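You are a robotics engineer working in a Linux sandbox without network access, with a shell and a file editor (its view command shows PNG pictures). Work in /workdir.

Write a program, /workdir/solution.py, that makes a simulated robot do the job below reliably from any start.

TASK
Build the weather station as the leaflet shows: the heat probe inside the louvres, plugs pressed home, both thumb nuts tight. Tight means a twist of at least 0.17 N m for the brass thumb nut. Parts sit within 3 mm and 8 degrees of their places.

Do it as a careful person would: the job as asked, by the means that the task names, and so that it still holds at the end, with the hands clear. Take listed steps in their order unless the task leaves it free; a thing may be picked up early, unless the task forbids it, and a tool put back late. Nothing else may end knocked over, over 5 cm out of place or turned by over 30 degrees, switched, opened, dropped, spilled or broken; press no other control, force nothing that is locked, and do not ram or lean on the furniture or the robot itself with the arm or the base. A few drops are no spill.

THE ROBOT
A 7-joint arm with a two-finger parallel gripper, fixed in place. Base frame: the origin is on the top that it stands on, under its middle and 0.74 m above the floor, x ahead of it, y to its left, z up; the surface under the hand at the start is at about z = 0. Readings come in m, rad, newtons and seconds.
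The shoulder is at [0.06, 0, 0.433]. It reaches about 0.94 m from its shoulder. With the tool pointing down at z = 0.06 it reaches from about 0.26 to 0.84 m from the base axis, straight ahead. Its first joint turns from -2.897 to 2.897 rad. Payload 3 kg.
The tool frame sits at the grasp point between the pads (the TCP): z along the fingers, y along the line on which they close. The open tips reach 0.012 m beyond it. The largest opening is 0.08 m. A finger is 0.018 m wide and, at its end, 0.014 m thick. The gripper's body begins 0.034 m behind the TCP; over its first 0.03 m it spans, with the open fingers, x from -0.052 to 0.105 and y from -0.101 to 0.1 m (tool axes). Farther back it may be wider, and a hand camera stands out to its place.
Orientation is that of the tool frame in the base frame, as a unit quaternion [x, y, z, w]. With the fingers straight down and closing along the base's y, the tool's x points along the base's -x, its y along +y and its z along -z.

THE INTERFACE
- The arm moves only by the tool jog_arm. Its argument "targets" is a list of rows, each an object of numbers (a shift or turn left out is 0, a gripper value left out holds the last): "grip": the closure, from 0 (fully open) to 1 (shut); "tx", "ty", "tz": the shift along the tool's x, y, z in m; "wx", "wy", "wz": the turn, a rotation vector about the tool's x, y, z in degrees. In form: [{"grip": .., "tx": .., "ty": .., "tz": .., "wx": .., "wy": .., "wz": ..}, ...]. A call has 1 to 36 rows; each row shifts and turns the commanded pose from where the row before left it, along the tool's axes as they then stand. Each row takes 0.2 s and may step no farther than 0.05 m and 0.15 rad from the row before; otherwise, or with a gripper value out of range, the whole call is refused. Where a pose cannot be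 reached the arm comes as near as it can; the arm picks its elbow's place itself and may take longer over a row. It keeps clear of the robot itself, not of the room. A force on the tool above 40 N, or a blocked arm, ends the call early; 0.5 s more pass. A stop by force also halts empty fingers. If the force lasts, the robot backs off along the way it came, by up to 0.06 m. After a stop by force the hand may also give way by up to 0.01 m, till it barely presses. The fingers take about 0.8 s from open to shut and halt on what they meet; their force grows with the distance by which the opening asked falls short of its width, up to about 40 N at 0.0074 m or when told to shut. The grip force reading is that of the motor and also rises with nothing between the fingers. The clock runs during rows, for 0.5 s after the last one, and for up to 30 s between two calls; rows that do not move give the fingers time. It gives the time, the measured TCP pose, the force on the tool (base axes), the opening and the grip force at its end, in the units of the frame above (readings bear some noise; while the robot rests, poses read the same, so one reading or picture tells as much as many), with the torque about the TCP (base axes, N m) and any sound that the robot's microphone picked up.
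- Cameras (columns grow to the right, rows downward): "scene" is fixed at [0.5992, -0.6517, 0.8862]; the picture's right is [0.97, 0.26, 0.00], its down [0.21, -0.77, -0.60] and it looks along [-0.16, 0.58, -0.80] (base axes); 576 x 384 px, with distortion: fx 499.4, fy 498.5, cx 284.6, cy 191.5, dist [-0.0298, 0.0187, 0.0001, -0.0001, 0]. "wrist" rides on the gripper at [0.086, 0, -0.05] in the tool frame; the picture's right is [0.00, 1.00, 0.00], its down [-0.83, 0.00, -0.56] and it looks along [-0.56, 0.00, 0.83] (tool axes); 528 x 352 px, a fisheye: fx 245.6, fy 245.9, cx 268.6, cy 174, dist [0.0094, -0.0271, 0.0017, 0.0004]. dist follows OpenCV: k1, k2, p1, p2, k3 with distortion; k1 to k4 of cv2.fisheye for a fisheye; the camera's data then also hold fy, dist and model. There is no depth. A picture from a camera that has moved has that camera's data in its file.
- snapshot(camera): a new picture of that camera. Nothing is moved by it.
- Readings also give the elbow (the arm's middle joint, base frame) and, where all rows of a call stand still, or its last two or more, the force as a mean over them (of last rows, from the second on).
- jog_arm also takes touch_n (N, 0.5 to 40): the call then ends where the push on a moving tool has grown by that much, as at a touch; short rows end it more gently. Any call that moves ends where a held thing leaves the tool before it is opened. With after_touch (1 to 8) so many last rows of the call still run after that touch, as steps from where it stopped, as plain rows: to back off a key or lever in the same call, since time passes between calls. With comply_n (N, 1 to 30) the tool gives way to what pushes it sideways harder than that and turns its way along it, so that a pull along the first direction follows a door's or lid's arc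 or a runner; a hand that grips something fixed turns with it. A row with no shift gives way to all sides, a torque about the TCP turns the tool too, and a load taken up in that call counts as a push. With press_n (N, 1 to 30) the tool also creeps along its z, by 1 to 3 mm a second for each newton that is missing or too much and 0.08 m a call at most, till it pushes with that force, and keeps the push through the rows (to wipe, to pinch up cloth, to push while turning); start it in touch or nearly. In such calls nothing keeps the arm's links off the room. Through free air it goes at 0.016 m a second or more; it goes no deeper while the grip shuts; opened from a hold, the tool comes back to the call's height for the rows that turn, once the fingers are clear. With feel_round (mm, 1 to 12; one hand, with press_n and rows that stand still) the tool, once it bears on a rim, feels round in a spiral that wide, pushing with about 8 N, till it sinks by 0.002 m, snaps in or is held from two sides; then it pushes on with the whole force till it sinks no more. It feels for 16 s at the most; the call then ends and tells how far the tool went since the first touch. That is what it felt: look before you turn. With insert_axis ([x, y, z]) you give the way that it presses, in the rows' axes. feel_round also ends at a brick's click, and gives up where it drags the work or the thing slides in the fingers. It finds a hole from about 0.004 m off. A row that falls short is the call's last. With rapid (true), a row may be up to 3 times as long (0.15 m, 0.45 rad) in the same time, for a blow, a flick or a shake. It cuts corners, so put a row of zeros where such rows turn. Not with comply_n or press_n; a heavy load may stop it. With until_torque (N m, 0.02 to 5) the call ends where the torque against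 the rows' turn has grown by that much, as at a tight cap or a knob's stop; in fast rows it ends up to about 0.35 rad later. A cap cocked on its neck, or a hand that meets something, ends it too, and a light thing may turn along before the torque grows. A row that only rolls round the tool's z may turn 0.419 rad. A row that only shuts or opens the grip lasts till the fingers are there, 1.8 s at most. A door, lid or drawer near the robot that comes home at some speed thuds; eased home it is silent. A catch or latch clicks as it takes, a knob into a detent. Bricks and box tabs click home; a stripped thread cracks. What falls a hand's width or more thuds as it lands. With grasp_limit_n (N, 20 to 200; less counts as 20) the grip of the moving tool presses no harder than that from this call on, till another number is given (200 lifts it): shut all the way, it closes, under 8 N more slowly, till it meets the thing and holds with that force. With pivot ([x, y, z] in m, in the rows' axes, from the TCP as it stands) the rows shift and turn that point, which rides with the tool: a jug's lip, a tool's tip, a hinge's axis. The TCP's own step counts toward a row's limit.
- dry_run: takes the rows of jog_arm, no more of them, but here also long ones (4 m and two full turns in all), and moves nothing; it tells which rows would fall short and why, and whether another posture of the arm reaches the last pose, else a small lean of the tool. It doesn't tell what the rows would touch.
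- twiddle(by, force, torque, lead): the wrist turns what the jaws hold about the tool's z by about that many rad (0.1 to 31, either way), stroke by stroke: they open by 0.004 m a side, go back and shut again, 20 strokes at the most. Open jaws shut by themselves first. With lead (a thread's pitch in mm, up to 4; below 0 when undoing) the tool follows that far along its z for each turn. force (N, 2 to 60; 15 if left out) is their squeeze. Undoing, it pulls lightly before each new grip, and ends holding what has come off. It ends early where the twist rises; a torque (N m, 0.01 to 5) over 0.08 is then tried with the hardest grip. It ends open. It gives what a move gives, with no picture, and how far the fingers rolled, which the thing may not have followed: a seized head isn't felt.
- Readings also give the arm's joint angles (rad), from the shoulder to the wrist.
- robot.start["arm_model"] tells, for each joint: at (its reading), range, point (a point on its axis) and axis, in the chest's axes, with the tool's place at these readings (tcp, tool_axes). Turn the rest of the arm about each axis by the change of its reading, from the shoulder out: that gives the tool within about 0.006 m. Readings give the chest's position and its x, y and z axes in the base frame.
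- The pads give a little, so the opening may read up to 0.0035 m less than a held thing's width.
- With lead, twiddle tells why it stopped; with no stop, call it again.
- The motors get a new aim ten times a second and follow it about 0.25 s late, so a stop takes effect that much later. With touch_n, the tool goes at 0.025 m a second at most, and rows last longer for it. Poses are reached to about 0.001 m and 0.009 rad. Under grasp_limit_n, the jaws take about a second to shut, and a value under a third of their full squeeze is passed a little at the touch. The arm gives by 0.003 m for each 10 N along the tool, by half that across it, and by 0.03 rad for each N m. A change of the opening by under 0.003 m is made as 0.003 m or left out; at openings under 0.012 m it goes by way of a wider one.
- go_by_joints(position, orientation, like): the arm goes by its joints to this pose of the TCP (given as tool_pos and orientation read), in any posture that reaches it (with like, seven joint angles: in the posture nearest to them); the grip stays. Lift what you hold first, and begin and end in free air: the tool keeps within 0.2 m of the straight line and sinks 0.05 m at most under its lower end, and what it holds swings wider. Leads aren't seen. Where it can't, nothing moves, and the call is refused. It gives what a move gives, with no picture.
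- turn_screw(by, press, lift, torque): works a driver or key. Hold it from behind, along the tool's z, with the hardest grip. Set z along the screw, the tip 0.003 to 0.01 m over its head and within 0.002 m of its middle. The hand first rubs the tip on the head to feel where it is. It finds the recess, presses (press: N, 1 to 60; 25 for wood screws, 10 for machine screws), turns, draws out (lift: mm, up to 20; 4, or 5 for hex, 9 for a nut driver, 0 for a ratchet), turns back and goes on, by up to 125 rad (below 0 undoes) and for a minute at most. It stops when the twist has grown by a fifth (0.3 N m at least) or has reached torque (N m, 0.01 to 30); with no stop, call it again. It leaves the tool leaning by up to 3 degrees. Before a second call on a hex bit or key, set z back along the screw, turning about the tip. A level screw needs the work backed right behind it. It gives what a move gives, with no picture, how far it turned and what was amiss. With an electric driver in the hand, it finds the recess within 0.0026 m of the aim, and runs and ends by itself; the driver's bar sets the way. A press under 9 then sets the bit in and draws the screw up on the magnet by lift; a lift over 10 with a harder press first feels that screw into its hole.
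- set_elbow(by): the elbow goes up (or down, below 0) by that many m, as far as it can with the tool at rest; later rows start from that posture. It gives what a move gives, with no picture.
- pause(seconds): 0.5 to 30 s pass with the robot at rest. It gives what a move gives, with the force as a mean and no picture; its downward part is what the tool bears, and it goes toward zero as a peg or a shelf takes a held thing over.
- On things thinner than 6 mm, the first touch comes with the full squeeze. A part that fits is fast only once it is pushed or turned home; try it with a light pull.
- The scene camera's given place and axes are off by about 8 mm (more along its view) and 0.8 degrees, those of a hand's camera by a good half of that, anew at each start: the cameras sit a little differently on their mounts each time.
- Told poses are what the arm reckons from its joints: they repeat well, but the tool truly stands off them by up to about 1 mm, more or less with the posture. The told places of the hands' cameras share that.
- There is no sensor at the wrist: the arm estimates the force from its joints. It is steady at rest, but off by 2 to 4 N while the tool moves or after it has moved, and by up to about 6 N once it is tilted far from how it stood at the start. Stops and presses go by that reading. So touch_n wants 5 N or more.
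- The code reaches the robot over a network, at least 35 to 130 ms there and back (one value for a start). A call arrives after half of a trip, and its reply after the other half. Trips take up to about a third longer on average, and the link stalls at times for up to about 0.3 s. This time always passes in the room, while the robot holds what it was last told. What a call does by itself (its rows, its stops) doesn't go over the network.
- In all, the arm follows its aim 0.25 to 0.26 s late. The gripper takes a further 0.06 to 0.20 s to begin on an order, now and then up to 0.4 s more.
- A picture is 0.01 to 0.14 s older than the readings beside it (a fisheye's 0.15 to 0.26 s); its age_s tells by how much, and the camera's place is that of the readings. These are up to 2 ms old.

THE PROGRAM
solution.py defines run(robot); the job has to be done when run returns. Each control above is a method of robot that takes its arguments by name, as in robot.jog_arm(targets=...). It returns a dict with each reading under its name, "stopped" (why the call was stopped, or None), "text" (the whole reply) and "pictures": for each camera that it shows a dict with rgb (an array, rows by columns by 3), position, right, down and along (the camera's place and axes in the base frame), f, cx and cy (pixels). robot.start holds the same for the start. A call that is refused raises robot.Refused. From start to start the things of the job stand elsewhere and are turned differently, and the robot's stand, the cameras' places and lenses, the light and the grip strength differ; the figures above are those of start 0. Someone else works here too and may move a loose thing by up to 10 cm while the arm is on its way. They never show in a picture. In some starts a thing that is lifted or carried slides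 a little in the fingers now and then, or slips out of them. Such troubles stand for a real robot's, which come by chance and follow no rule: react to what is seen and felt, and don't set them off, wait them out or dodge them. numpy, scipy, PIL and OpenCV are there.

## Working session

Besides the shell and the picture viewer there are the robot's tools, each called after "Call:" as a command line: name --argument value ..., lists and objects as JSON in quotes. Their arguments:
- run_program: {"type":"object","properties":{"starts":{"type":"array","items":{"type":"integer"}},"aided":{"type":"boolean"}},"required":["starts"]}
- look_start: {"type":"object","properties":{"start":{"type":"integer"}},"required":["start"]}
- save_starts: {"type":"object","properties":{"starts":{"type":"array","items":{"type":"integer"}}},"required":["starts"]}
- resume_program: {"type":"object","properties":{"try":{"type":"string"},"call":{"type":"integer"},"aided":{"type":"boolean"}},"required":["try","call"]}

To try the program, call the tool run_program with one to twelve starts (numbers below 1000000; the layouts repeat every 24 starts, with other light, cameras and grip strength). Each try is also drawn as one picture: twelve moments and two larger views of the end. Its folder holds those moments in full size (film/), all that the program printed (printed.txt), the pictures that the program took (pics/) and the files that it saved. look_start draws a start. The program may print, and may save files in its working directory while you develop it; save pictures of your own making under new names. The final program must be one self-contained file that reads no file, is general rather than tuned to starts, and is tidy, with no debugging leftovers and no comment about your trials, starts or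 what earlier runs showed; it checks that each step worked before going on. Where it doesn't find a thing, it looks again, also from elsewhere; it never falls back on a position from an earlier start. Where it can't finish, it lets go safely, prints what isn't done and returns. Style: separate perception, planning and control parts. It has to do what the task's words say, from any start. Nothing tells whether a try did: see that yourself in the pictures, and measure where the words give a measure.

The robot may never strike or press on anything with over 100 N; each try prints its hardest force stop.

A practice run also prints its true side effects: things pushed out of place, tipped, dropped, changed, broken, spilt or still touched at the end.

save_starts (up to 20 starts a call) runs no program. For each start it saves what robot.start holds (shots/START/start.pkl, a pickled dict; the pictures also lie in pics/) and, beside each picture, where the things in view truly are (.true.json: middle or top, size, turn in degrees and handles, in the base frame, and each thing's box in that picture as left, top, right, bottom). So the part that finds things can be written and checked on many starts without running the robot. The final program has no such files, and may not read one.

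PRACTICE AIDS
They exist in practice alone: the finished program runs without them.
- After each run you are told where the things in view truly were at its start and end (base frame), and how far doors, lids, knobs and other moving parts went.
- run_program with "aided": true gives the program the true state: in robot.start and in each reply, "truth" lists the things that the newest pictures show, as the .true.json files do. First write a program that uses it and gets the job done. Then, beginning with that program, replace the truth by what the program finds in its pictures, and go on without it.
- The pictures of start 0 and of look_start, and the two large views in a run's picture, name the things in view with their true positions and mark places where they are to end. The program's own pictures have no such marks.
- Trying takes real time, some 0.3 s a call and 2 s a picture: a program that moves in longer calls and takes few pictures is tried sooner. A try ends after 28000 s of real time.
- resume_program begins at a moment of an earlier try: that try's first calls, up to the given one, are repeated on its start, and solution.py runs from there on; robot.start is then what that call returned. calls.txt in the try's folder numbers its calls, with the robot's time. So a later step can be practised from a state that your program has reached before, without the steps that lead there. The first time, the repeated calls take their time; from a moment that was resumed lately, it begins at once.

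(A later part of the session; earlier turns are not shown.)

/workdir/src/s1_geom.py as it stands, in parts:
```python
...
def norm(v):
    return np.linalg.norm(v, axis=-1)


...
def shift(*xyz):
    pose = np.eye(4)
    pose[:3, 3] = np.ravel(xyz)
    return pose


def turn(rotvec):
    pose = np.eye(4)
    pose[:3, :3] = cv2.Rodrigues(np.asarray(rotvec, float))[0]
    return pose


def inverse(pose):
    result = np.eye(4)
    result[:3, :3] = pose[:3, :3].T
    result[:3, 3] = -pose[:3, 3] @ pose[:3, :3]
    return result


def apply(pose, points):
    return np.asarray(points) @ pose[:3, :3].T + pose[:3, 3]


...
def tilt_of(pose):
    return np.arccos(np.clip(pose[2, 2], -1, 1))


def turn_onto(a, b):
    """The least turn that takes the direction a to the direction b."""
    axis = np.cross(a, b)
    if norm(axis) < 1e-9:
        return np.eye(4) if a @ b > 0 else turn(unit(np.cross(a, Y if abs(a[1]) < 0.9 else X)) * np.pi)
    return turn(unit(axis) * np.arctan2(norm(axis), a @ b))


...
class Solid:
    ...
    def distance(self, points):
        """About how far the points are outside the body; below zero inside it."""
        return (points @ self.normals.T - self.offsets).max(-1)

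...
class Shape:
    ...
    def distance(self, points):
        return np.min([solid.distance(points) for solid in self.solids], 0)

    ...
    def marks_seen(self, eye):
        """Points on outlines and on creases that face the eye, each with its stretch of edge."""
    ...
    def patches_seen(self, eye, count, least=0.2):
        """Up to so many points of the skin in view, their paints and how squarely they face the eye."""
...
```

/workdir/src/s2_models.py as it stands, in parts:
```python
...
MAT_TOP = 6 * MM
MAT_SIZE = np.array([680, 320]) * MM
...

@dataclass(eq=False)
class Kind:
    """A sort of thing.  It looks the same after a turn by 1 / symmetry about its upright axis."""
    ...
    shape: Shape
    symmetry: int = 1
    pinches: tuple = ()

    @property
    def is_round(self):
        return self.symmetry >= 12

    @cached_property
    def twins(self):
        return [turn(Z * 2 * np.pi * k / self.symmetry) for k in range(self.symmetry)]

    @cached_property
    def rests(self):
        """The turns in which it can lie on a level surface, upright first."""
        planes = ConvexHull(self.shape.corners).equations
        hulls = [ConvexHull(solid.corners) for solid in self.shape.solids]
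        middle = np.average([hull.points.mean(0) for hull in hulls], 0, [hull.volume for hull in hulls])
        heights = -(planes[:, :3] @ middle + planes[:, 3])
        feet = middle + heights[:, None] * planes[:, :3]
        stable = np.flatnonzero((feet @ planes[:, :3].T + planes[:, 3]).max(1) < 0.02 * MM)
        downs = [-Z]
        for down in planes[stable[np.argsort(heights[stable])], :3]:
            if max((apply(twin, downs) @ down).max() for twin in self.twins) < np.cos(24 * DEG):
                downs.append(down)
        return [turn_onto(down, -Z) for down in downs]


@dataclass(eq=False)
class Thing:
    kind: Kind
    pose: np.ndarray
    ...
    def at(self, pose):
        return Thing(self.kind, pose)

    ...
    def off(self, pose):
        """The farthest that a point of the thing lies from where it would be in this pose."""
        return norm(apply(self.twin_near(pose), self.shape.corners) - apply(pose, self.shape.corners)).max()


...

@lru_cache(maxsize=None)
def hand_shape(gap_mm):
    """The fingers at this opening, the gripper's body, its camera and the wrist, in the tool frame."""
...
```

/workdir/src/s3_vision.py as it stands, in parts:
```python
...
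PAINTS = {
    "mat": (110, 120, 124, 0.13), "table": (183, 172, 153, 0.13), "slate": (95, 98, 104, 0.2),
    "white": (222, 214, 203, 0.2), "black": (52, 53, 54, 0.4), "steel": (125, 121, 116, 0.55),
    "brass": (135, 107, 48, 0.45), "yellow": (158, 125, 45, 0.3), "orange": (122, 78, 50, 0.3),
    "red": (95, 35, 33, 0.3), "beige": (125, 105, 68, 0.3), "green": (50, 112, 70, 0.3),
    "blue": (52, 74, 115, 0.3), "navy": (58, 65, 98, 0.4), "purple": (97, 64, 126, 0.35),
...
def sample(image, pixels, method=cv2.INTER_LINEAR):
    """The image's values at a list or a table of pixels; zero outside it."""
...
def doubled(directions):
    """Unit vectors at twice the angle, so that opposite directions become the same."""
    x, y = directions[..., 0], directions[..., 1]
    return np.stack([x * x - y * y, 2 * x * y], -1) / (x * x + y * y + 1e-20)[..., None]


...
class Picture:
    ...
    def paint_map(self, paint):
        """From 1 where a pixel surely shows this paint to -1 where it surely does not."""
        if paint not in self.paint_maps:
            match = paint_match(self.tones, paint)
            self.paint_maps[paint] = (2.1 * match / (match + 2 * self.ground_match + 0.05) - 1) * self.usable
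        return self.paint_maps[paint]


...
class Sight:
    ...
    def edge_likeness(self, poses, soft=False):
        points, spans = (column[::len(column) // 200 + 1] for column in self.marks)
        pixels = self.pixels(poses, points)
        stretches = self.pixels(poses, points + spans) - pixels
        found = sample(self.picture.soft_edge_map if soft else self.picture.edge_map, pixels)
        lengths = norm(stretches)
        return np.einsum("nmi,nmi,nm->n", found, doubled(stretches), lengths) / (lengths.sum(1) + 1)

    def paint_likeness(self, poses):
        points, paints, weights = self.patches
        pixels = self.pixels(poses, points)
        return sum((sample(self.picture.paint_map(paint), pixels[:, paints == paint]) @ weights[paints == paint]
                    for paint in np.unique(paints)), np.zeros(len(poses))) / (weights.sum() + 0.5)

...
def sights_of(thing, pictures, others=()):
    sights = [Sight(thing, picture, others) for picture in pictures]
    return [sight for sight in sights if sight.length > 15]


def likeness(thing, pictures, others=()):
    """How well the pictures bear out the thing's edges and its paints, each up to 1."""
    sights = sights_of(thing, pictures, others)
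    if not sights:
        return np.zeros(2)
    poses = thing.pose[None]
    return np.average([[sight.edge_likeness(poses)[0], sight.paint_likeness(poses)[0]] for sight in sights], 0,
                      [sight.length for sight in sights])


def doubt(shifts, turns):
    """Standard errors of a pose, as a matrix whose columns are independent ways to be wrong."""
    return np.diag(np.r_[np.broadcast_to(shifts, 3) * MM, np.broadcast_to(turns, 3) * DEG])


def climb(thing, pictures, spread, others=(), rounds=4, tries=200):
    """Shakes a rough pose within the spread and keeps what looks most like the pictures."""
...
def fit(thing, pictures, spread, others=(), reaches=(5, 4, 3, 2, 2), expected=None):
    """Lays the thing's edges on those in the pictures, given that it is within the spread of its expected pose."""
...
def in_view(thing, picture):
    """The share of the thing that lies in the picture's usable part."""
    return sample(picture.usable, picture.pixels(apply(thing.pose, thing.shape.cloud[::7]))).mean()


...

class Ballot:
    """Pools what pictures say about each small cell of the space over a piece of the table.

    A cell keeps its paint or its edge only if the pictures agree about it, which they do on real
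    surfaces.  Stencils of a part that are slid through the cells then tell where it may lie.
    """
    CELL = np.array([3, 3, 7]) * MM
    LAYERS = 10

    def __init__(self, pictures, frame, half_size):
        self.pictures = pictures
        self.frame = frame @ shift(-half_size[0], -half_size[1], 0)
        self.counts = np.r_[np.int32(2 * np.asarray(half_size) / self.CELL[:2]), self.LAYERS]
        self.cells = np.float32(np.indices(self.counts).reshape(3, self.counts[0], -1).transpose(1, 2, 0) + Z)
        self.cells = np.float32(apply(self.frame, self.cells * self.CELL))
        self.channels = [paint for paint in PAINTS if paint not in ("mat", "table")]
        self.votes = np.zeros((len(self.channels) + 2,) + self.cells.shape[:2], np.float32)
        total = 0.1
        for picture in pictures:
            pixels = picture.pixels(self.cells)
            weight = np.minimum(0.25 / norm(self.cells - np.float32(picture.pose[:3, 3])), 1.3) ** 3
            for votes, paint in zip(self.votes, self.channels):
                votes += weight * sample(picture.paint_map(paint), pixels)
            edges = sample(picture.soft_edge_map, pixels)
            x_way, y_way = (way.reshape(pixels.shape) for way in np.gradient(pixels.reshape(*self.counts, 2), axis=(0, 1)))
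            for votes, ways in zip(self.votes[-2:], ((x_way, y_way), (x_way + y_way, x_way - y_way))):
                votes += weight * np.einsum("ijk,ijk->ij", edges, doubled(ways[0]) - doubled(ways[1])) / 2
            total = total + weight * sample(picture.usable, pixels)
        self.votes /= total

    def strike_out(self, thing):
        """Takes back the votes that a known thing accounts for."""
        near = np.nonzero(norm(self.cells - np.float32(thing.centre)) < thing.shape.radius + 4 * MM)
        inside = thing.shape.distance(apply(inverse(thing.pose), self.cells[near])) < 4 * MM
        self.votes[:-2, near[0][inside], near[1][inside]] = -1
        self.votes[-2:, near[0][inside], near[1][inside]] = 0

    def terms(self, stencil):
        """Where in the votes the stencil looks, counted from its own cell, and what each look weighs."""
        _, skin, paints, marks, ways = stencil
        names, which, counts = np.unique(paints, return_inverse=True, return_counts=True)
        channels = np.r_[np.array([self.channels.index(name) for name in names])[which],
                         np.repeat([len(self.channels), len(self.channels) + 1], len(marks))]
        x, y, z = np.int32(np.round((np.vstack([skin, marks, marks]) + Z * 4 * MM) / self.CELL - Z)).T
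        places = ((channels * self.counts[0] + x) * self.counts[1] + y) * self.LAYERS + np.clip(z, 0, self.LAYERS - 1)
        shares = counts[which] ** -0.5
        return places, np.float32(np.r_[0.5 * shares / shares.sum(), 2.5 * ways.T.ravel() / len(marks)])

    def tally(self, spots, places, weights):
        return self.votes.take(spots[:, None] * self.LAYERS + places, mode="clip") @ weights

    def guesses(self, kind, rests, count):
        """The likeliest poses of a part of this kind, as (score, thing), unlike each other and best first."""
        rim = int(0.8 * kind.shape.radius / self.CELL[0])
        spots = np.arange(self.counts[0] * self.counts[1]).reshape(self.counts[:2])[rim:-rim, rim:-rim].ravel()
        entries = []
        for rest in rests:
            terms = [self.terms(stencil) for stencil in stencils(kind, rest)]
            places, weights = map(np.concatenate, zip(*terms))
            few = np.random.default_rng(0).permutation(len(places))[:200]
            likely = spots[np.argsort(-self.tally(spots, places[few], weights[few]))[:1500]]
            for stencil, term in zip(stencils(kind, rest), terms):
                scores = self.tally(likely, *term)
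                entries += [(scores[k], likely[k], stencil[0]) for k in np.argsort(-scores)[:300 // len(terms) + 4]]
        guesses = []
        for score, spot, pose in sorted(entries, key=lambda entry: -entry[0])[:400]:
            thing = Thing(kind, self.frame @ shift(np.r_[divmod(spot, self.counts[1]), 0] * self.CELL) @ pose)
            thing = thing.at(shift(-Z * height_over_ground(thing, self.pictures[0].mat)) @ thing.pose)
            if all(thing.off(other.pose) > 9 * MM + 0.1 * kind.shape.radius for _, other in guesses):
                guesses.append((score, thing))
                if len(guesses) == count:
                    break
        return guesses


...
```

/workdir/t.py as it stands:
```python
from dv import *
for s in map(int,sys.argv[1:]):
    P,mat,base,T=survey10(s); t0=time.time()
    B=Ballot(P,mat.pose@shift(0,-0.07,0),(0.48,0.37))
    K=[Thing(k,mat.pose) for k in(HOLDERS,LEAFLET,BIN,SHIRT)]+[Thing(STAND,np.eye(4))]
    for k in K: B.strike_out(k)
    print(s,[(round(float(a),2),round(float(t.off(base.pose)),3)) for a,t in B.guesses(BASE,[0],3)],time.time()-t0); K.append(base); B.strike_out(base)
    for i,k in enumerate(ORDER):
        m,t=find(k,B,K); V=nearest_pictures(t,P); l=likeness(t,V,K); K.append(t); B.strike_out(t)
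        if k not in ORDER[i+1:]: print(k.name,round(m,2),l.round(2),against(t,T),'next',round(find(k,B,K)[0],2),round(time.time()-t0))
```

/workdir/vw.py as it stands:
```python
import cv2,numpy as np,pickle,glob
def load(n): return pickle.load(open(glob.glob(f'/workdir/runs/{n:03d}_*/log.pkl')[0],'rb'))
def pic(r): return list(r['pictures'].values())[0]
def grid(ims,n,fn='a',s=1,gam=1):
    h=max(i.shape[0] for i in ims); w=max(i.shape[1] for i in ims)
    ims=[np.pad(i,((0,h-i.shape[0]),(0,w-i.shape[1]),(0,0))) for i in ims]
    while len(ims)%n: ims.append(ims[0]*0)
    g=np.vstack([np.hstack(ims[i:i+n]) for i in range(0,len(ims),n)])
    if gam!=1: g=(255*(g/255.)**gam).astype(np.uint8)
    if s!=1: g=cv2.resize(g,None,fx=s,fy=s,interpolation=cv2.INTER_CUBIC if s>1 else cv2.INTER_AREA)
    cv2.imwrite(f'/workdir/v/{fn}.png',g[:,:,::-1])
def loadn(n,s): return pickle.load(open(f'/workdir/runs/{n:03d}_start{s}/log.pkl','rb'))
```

View /workdir/v/a.png

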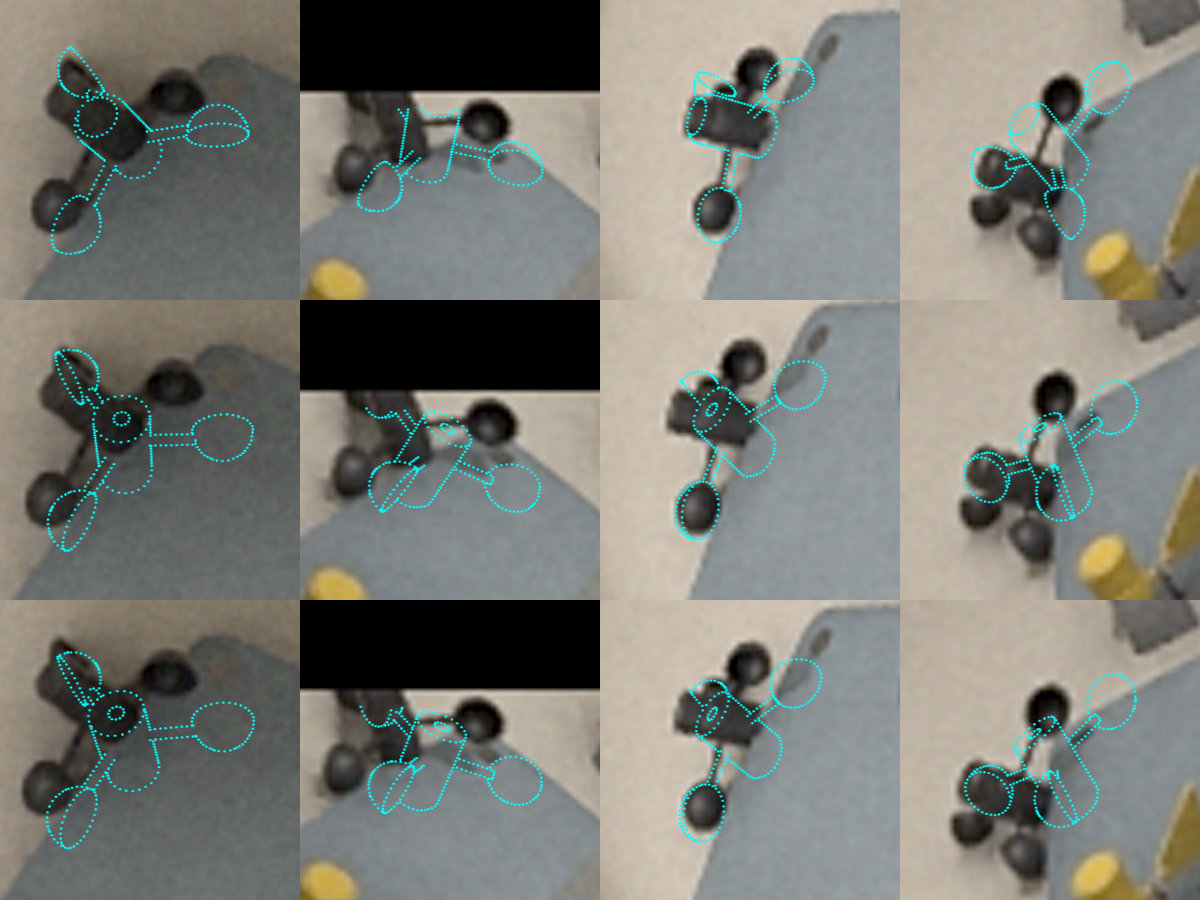

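```bash
cd /workdir && python - <<'E'
s=open('src/s2_models.py').read()
a=s.index('    @cached_property\n    def rests'); b=s.index('@dataclass(eq=False)\nclass Thing')
s=s[:a]+'''    @cached_property
    def rests(self):
        """Ways to lie, as turns from upright: stable ones on level ground, leaning ones and all the others."""
        planes = ConvexHull(self.shape.corners).equations
        hulls = [ConvexHull(solid.corners) for solid in self.shape.solids]
        middle = np.average([hull.points.mean(0) for hull in hulls], 0, [hull.volume for hull in hulls])
        heights = -(planes[:, :3] @ middle + planes[:, 3])
        feet = middle + heights[:, None] * planes[:, :3]
        stable = np.flatnonzero((feet @ planes[:, :3].T + planes[:, 3]).max(1) < 0.02 * MM)
        slanted = [apply(turn(Z * heading * DEG) @ turn(Y * tilt * DEG), -Z)
                   for tilt in range(27, 180, 27) for heading in range(0, 360, 30)]
        groups = {"upright": [-Z], "stable": planes[stable[np.argsort(heights[stable])], :3],
                  "leaning": slanted[:12], "propped": slanted[12:]}
        downs, rests = [0 * Z], {group: [] for group in groups}
        for group, candidates in groups.items():
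            for down in candidates:
                if max((apply(twin, downs) @ down).max() for twin in self.twins) < np.cos(22 * DEG):
                    downs.append(down)
                    rests[group].append(turn_onto(down, -Z))
        return rests


'''+s[b:]
open('src/s2_models.py','w').write(s)
s=open('src/s3_vision.py').read()
a=s.index('@lru_cache(maxsize=None)\ndef stencils')
s=s[:a]+'''class Ballot:
    """Pools what pictures say about each small cell of the space over a piece of the table.

    A cell keeps its paint or its edge only if the pictures agree about it, which they do on real
    surfaces.  Stencils of a part that are slid through the cells then tell where it may lie.
    """
    CELL = np.array([3, 3, 7]) * MM
    CHANNELS = [paint for paint in PAINTS if paint not in ("mat", "table")] + ["edge along", "edge aslant"]

    def __init__(self, pictures, frame, half_size, lifts=1):
        self.pictures, self.lifts = pictures, lifts
        self.frame = frame @ shift(-half_size[0], -half_size[1], MAT_TOP)
        self.counts = np.r_[np.int32(2 * np.asarray(half_size) / self.CELL[:2]), 9 + lifts]
        indices = np.indices(self.counts).reshape(3, self.counts[0], -1).transpose(1, 2, 0)
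        self.cells = np.float32(apply(self.frame, indices * self.CELL))
        self.votes = np.zeros((len(self.CHANNELS),) + self.cells.shape[:2], np.float32)
        total = 0.2
        for picture in pictures:
            pixels = picture.pixels(self.cells)
            weight = np.minimum(0.25 / norm(self.cells - np.float32(picture.pose[:3, 3])), 1.3) ** 3
            for votes, paint in zip(self.votes, self.CHANNELS[:-2]):
                votes += weight * sample(picture.paint_map(paint), pixels)
            edges = sample(picture.soft_edge_map, pixels)
            x, y = (way.reshape(pixels.shape) for way in np.gradient(pixels.reshape(*self.counts, 2), axis=(0, 1)))
            for votes, (way, cross) in zip(self.votes[-2:], ((x, y), (x + y, x - y))):
                votes += weight * np.einsum("ijk,ijk->ij", edges, doubled(way) - doubled(cross)) / 2
            total = total + weight * sample(picture.usable, pixels)
        self.votes /= total

    def strike_out(self, thing):
        """Takes back the votes that a known thing accounts for."""
        rows, columns = np.nonzero(norm(self.cells - np.float32(thing.centre)) < thing.shape.radius + 4 * MM)
        inside = thing.shape.distance(apply(inverse(thing.pose), self.cells[rows, columns])) < 4 * MM
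        self.votes[:-2, rows[inside], columns[inside]] = -0.3
        self.votes[-2:, rows[inside], columns[inside]] = 0

    @classmethod
    @lru_cache(maxsize=100)
    def stencils(cls, kind, group, number):
        """For each heading of a part that rests in this way: its pose, and cells, channels and weights to look at."""
        shape, lying = kind.shape, kind.rests[group][number]
        foot = apply(lying, shape.corners)[:, 2].min() + 2 * MM
        lying = shift(-apply(lying, shape.centre) * [1, 1, 0] - Z * foot) @ lying
        eye = apply(inverse(lying), [0.01, 0.02, 50])
        skin, paints, _ = shape.patches_seen(eye, 160, least=-0.1)
        marks, spans = shape.marks_seen(eye)
        lengths = np.cumsum(norm(spans @ lying[:2, :3].T))
        chosen = np.searchsorted(lengths, np.linspace(0, lengths[-1], 70, endpoint=False))
        names, which, counts = np.unique(paints, return_inverse=True, return_counts=True)
        channels = np.r_[np.array([cls.CHANNELS.index(name) for name in names])[which],
                         len(cls.CHANNELS) - np.repeat([2, 1], len(chosen))]
        shares = counts[which] ** -0.5
        sweep = 2 * np.pi / (kind.symmetry if abs(lying[2, 2]) > 0.999 else 1)
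        stencils = []
        for heading in np.linspace(0, sweep, int(sweep * shape.radius / (4 * MM)) + 1, endpoint=False):
            pose = turn(Z * heading) @ lying
            cells = np.int32(np.round(apply(pose, np.vstack([skin, marks[chosen], marks[chosen]])) / cls.CELL))
            ways = doubled(spans[chosen] @ pose[:2, :3].T).T.ravel()
            weights = np.float32(np.r_[0.6 * shares / shares.sum(), 2 * ways / len(chosen)])
            stencils.append((pose, cells, channels, weights))
        return stencils

    def offsets(self, cells, channels):
        across, along, layers = self.counts
        return ((channels * across + cells[:, 0]) * along + cells[:, 1]) * layers + np.clip(cells[:, 2], 0, 9)

    def tally(self, spots, offsets, weights):
        return self.votes.take(np.int32(spots)[:, None] + np.int32(offsets), mode="clip") @ weights

    def guesses(self, kind, group, count):
        """The likeliest poses of a part of this kind that rests in one of these ways, unlike each other."""
        rim = int(0.8 * kind.shape.radius / self.CELL[0])
        spots = np.arange(self.counts.prod()).reshape(self.counts)[rim:-rim, rim:-rim, :self.lifts].ravel()
        rests = [self.stencils(kind, group, number) for number in range(len(kind.rests[group]))]

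        def likeliest(spots, stencils, keep):
            _, cells, channels, weights = map(np.concatenate, zip(*stencils))
            few = np.random.default_rng(0).permutation(len(cells))[:300]
            return spots[np.argsort(-self.tally(spots, self.offsets(cells[few], channels[few]), weights[few]))[:keep]]

        spots = likeliest(spots, sum(rests, []), 6000) if rests else spots
        entries, guesses = [], []
        for stencils in rests:
            likely = likeliest(spots, stencils, 1200)
            for pose, cells, channels, weights in stencils:
                scores = self.tally(likely, self.offsets(cells, channels), weights)
                entries += [(scores[k], likely[k], pose) for k in np.argsort(-scores)[:200 // len(stencils) + 3]]
        for _, spot, pose in sorted(entries, key=lambda entry: -entry[0])[:200]:
            pose = self.frame @ shift(np.unravel_index(spot, self.counts) * self.CELL) @ pose
            if all(guess.off(pose) > 9 * MM + 0.1 * kind.shape.radius for guess in guesses):
                guesses.append(Thing(kind, pose))
                if len(guesses) == count:
                    break
        return guesses


def height_over_ground(thing, mat):
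    corners = apply(inverse(mat.pose) @ thing.pose, thing.shape.corners)
    return np.min(corners[:, 2] - MAT_TOP * np.all(np.abs(corners[:, :2]) < MAT_SIZE / 2 - 2 * MM, 1))


def overlap(thing, others):
    """The share of a thing's skin that would lie in or on other things."""
    points = apply(thing.pose, thing.shape.cloud)
    return sum(np.mean(other.shape.distance(apply(inverse(other.pose), points)) < 0.5 * MM) for other in others
               if norm(other.centre - thing.centre) < other.shape.radius + thing.shape.radius)


def nearest_pictures(thing, pictures, count=4):
    showing = [picture for picture in pictures if in_view(thing, picture) > 0.6]
    return sorted(showing, key=lambda picture: norm(picture.pose[:3, 3] - thing.centre))[:count]


def merit(thing, pictures, others):
    """How believable a find is: it has to look right, and not sink into the ground or into other things."""
    edges, paints = likeness(thing, pictures, others)
    sunk = max(-height_over_ground(thing, pictures[0].mat) / MM - 3, 0)
    return edges * (1 + 0.5 * paints) + 0.1 * paints - 2 * max(overlap(thing, others) - 0.2, 0) - 0.05 * sunk


def slack(thing, settled=False):
    """How far off a guess tends to be.  If the thing has settled on level ground, its tilt is known."""
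    swing = min(5 * MM / thing.shape.radius / DEG, 12)
    spread = doubt((2, 2, 1), (0.2, 0.2, swing)) if settled else doubt(2, swing)
    return np.kron(np.eye(2), thing.pose[:3, :3].T) @ spread


def sharpen(thing, pictures, others, settled=False):
    """The pose that a rough guess comes to when it is fitted to the pictures."""
    spread = slack(thing, settled)
    return fit(climb(thing, pictures, spread, others), pictures, 2 * spread, others, (4, 3, 2, 2), thing.pose)


def find(kind, ballot, others, groups=("upright", "stable", "leaning")):
    """The best match in the ballot for a part of this kind, and its merit; plainer ways to lie are preferred."""
    rough, finds = [], [(0, None)]
    for group in groups:
        settled = group in ("upright", "stable")
        for guess in ballot.guesses(kind, group, 6):
            height = height_over_ground(guess, ballot.pictures[0].mat)
            guess.pose[2, 3] -= height * (height < 6 * MM)
            pictures = nearest_pictures(guess, ballot.pictures)
            if pictures and overlap(guess, others) < 0.4:
                guess = climb(guess, pictures, slack(guess, settled), others, rounds=2, tries=100)
                rough.append((merit(guess, pictures, others) + 0.1 * (not settled), guess, pictures, settled))
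    for _, thing, pictures, settled in sorted(rough, key=lambda entry: -entry[0])[:4]:
        for level in (True, False)[not settled:]:
            thing = sharpen(thing, pictures, others, level)
            oddness = 0.03 * (not level) + 0.03 * (tilt_of(thing.pose) > 45 * DEG)
            finds.append((merit(thing, pictures, others) - oddness, thing))
    return max(finds, key=lambda entry: entry[0])
'''
a=s.index('def likeness'); b=s.index('def doubt')
s=s[:a]+'''def likeness(thing, pictures, others=()):
    """How well the pictures bear out the thing's edges and its paints: each up to 1, less if little of it shows."""
    sights, poses = sights_of(thing, pictures, others), thing.pose[None]
    total = sum((sight.length * np.r_[sight.edge_likeness(poses), sight.paint_likeness(poses)] for sight in sights),
                np.zeros(2))
    return total / np.hypot(sum(sight.length for sight in sights), 150)


'''+s[b:]
open('src/s3_vision.py','w').write(s)
E
sed -i 's/print(s,\[(round.*K.append(base); B.strike_out(base)/print(s); K.append(base); B.strike_out(base)/' t.py
python t.py 0 > o0.txt & python t.py 3 > o1.txt; wait; cat o0.txt o1.txt; df -h . | tail -1; ls runs/010_start0 runs/010_start0/pics | head -20; du -sh runs/010_start0/*; python - <<'E'
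from vw import *
for s in (0,3):
    for r in loadn(10,s): print(r['last']['joint angles'])
E
```

```text
0
screen roof 1.11 [0.73 0.82] d=[ 1.5  0.7 -0.9] yaw 0.1 tilt 0.6/0 foot -0.7 next 0.89 16
screen louvre 0.91 [0.67 0.57] d=[ 0.8  0.1 -0.2] yaw -0.0 tilt 0.2/0 foot 0.1 next 0.35 42
cell pack 1.06 [0.77 0.65] d=[0.4 0.4 0.6] yaw -1.9 tilt 11.5/10 foot 1.1 next 0 48
logger board 0.69 [0.63 0.2 ] d=[ 1.  -0.5  1. ] yaw -0.5 tilt 31.2/33 foot 7.4 next 0.32 57
solar panel 0.91 [0.58 0.84] no truth next 0.34 65
heat probe 0.89 [0.6  0.72] d=[1.1 0.2 0.2] yaw -6.7 tilt 0.0/0 foot 0.7 next 0.3 69
wind vane 0.68 [0.48 0.59] d=[ 1.1  0.4 -0.4] yaw -179.0 tilt 0.3/0 foot -0.4 next 0.28 75
thumb nut 1.22 [0.81 0.82] d=[ 1.1 -0.1  0.2] yaw 3.4 tilt 0.3/0 foot 0.2 next 0.39 81
cross arm 0.87 [0.58 0.84] d=[ 1.5  1.3 -3.6] yaw 0.7 tilt 2.7/0 foot -3.2 next 0.22 88
cup wheel 0.81 [0.54 0.72] d=[  9.4 -11.4   0.3] yaw -0.2 tilt 0.1/0 foot 0.3 next 0.11 96
stub aerial 0.84 [0.56 0.74] d=[ 0.4  0.4 -2.9] yaw -6.7 tilt 0.1/0 foot -2.4 next 0.48 101
smoke sniffer 0.81 [0.53 0.71] d=[ 0.4  0.8 -0.9] yaw 5.4 tilt 1.1/0 foot -1.4 next 0.6 106
radio module 0.58 [0.46 0.44] d=[ 1.  -0.4  1.2] yaw 0.1 tilt 5.2/0 foot 1.2 next 0.26 110
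3
screen roof 1.08 [0.71 0.81] d=[ 1.4  1.  -1.6] yaw 0.1 tilt 0.6/0 foot -1.3 next 0.79 16
screen louvre 0.9 [0.68 0.51] d=[1.1 0.6 0.3] yaw 0.3 tilt 3.4/5 foot 2.2 next 0.17 42
cell pack 0.99 [0.72 0.6 ] d=[ 1.5  0.4 -0.1] yaw -1.1 tilt 0.7/0 foot -0.4 next 0.24 48
logger board 0.73 [0.61 0.31] d=[1.6 0.7 0.2] yaw 0.0 tilt 33.0/33 foot 6.8 next 0.34 57
solar panel 0.53 [0.43 0.31] no truth next 0.23 62
heat probe 0.78 [0.52 0.72] d=[ 1.5  0.2 -0.8] yaw 4.6 tilt 0.3/0 foot -0.3 next 0.2 66
wind vane 0.79 [0.51 0.78] d=[ 1.6  0.  -0.1] yaw -179.5 tilt 0.9/0 foot -0.2 next 0.31 75
thumb nut 0.99 [0.66 0.79] d=[ 1.4  0.2 -0.5] yaw 6.3 tilt 0.3/0 foot -0.5 next 0.37 82
cross arm 0.84 [0.55 0.84] d=[ 0.8  1.5 -3.6] yaw 0.6 tilt 2.6/0 foot -3.2 next 0.31 89
cup wheel 0.54 [0.55 0.05] d=[1.7 0.3 0.5] yaw 0.5 tilt 31.4/31 foot 19.8 next 0.06 96
stub aerial 0.78 [0.6  0.44] no truth next 0.43 102
smoke sniffer 0.73 [0.57 0.41] d=[ 1.7  0.2 -0.9] yaw 3.6 tilt 0.5/0 foot -1.4 next 0.33 107
radio module 0.7 [0.51 0.54] d=[1.4 0.3 0. ] yaw 0.6 tilt 0.4/0 foot 0.0 next 0.36 111
/dev/vda        252G  1.8G   80G   3% /
runs/010_start0:
calls.txt
film
film.png
log.pkl
pics
printed.txt
solution.py
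start.pkl

runs/010_start0/pics:
000_scene.json
000_scene.png
000_wrist.json
000_wrist.png
002_wrist.json
002_wrist.png
004_wrist.json
004_wrist.png
007_wrist.json
4.0K	runs/010_start0/calls.txt
3.3M	runs/010_start0/film
1.2M	runs/010_start0/film.png
5.9M	runs/010_start0/log.pkl
3.7M	runs/010_start0/pics
4.0K	runs/010_start0/printed.txt
8.0K	runs/010_start0/solution.py
1.2M	runs/010_start0/start.pkl
[-0.412, 0.066, 0.255, 2.491, -0.019, 0.922, 0.014]
[-0.086, 0.154, 0.518, 2.585, -0.108, 0.848, 0.087]
[-0.297, 0.447, 0.318, 2.107, -0.154, 1.04, 0.108]
[-0.372, 0.904, 0.159, 1.265, -0.12, 1.408, 0.063]
[-0.686, 0.641, 0.052, 1.73, -0.03, 1.19, 0.014]
[-0.668, 0.185, 0.056, 2.506, -0.012, 0.873, 0.017]
[-0.442, 0.195, 0.239, 2.627, -0.052, 1.101, 0.042]
[-0.225, 0.148, 0.162, 2.721, -0.08, 0.274, 1.396]
[-0.51, 0.145, 0.321, 2.651, -0.218, 0.511, -0.185]
[-0.499, 0.169, 0.291, 2.639, -0.819, 0.396, -1.037]
[-0.874, 0.335, 0.62, 2.503, -0.51, 0.407, -2.62]
[0.407, 0.197, 0.257, 2.311, -0.056, 0.977, 0.044]
[0.686, 0.272, 0.49, 2.416, -0.169, 0.916, 0.133]
[0.541, 0.571, 0.29, 1.89, -0.164, 1.138, 0.11]
[0.48, 1.176, 0.157, 0.763, -0.133, 1.632, 0.042]
[0.154, 0.752, 0.068, 1.525, -0.049, 1.288, 0.026]
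[0.157, 0.276, 0.103, 2.358, -0.04, 0.934, 0.035]
[0.349, 0.086, 0.309, 2.7, -0.033, 0.953, 0.028]
[0.576, 0.248, 0.164, 2.56, -0.099, 0.339, 1.395]
[0.049, 0.225, 0.414, 2.808, -0.344, -0.028, -0.22]
[0.091, 0.305, 0.531, 2.464, -0.887, 0.522, -1.005]
[-0.232, 0.545, 0.808, 2.304, -0.752, 0.574, -2.461]
```

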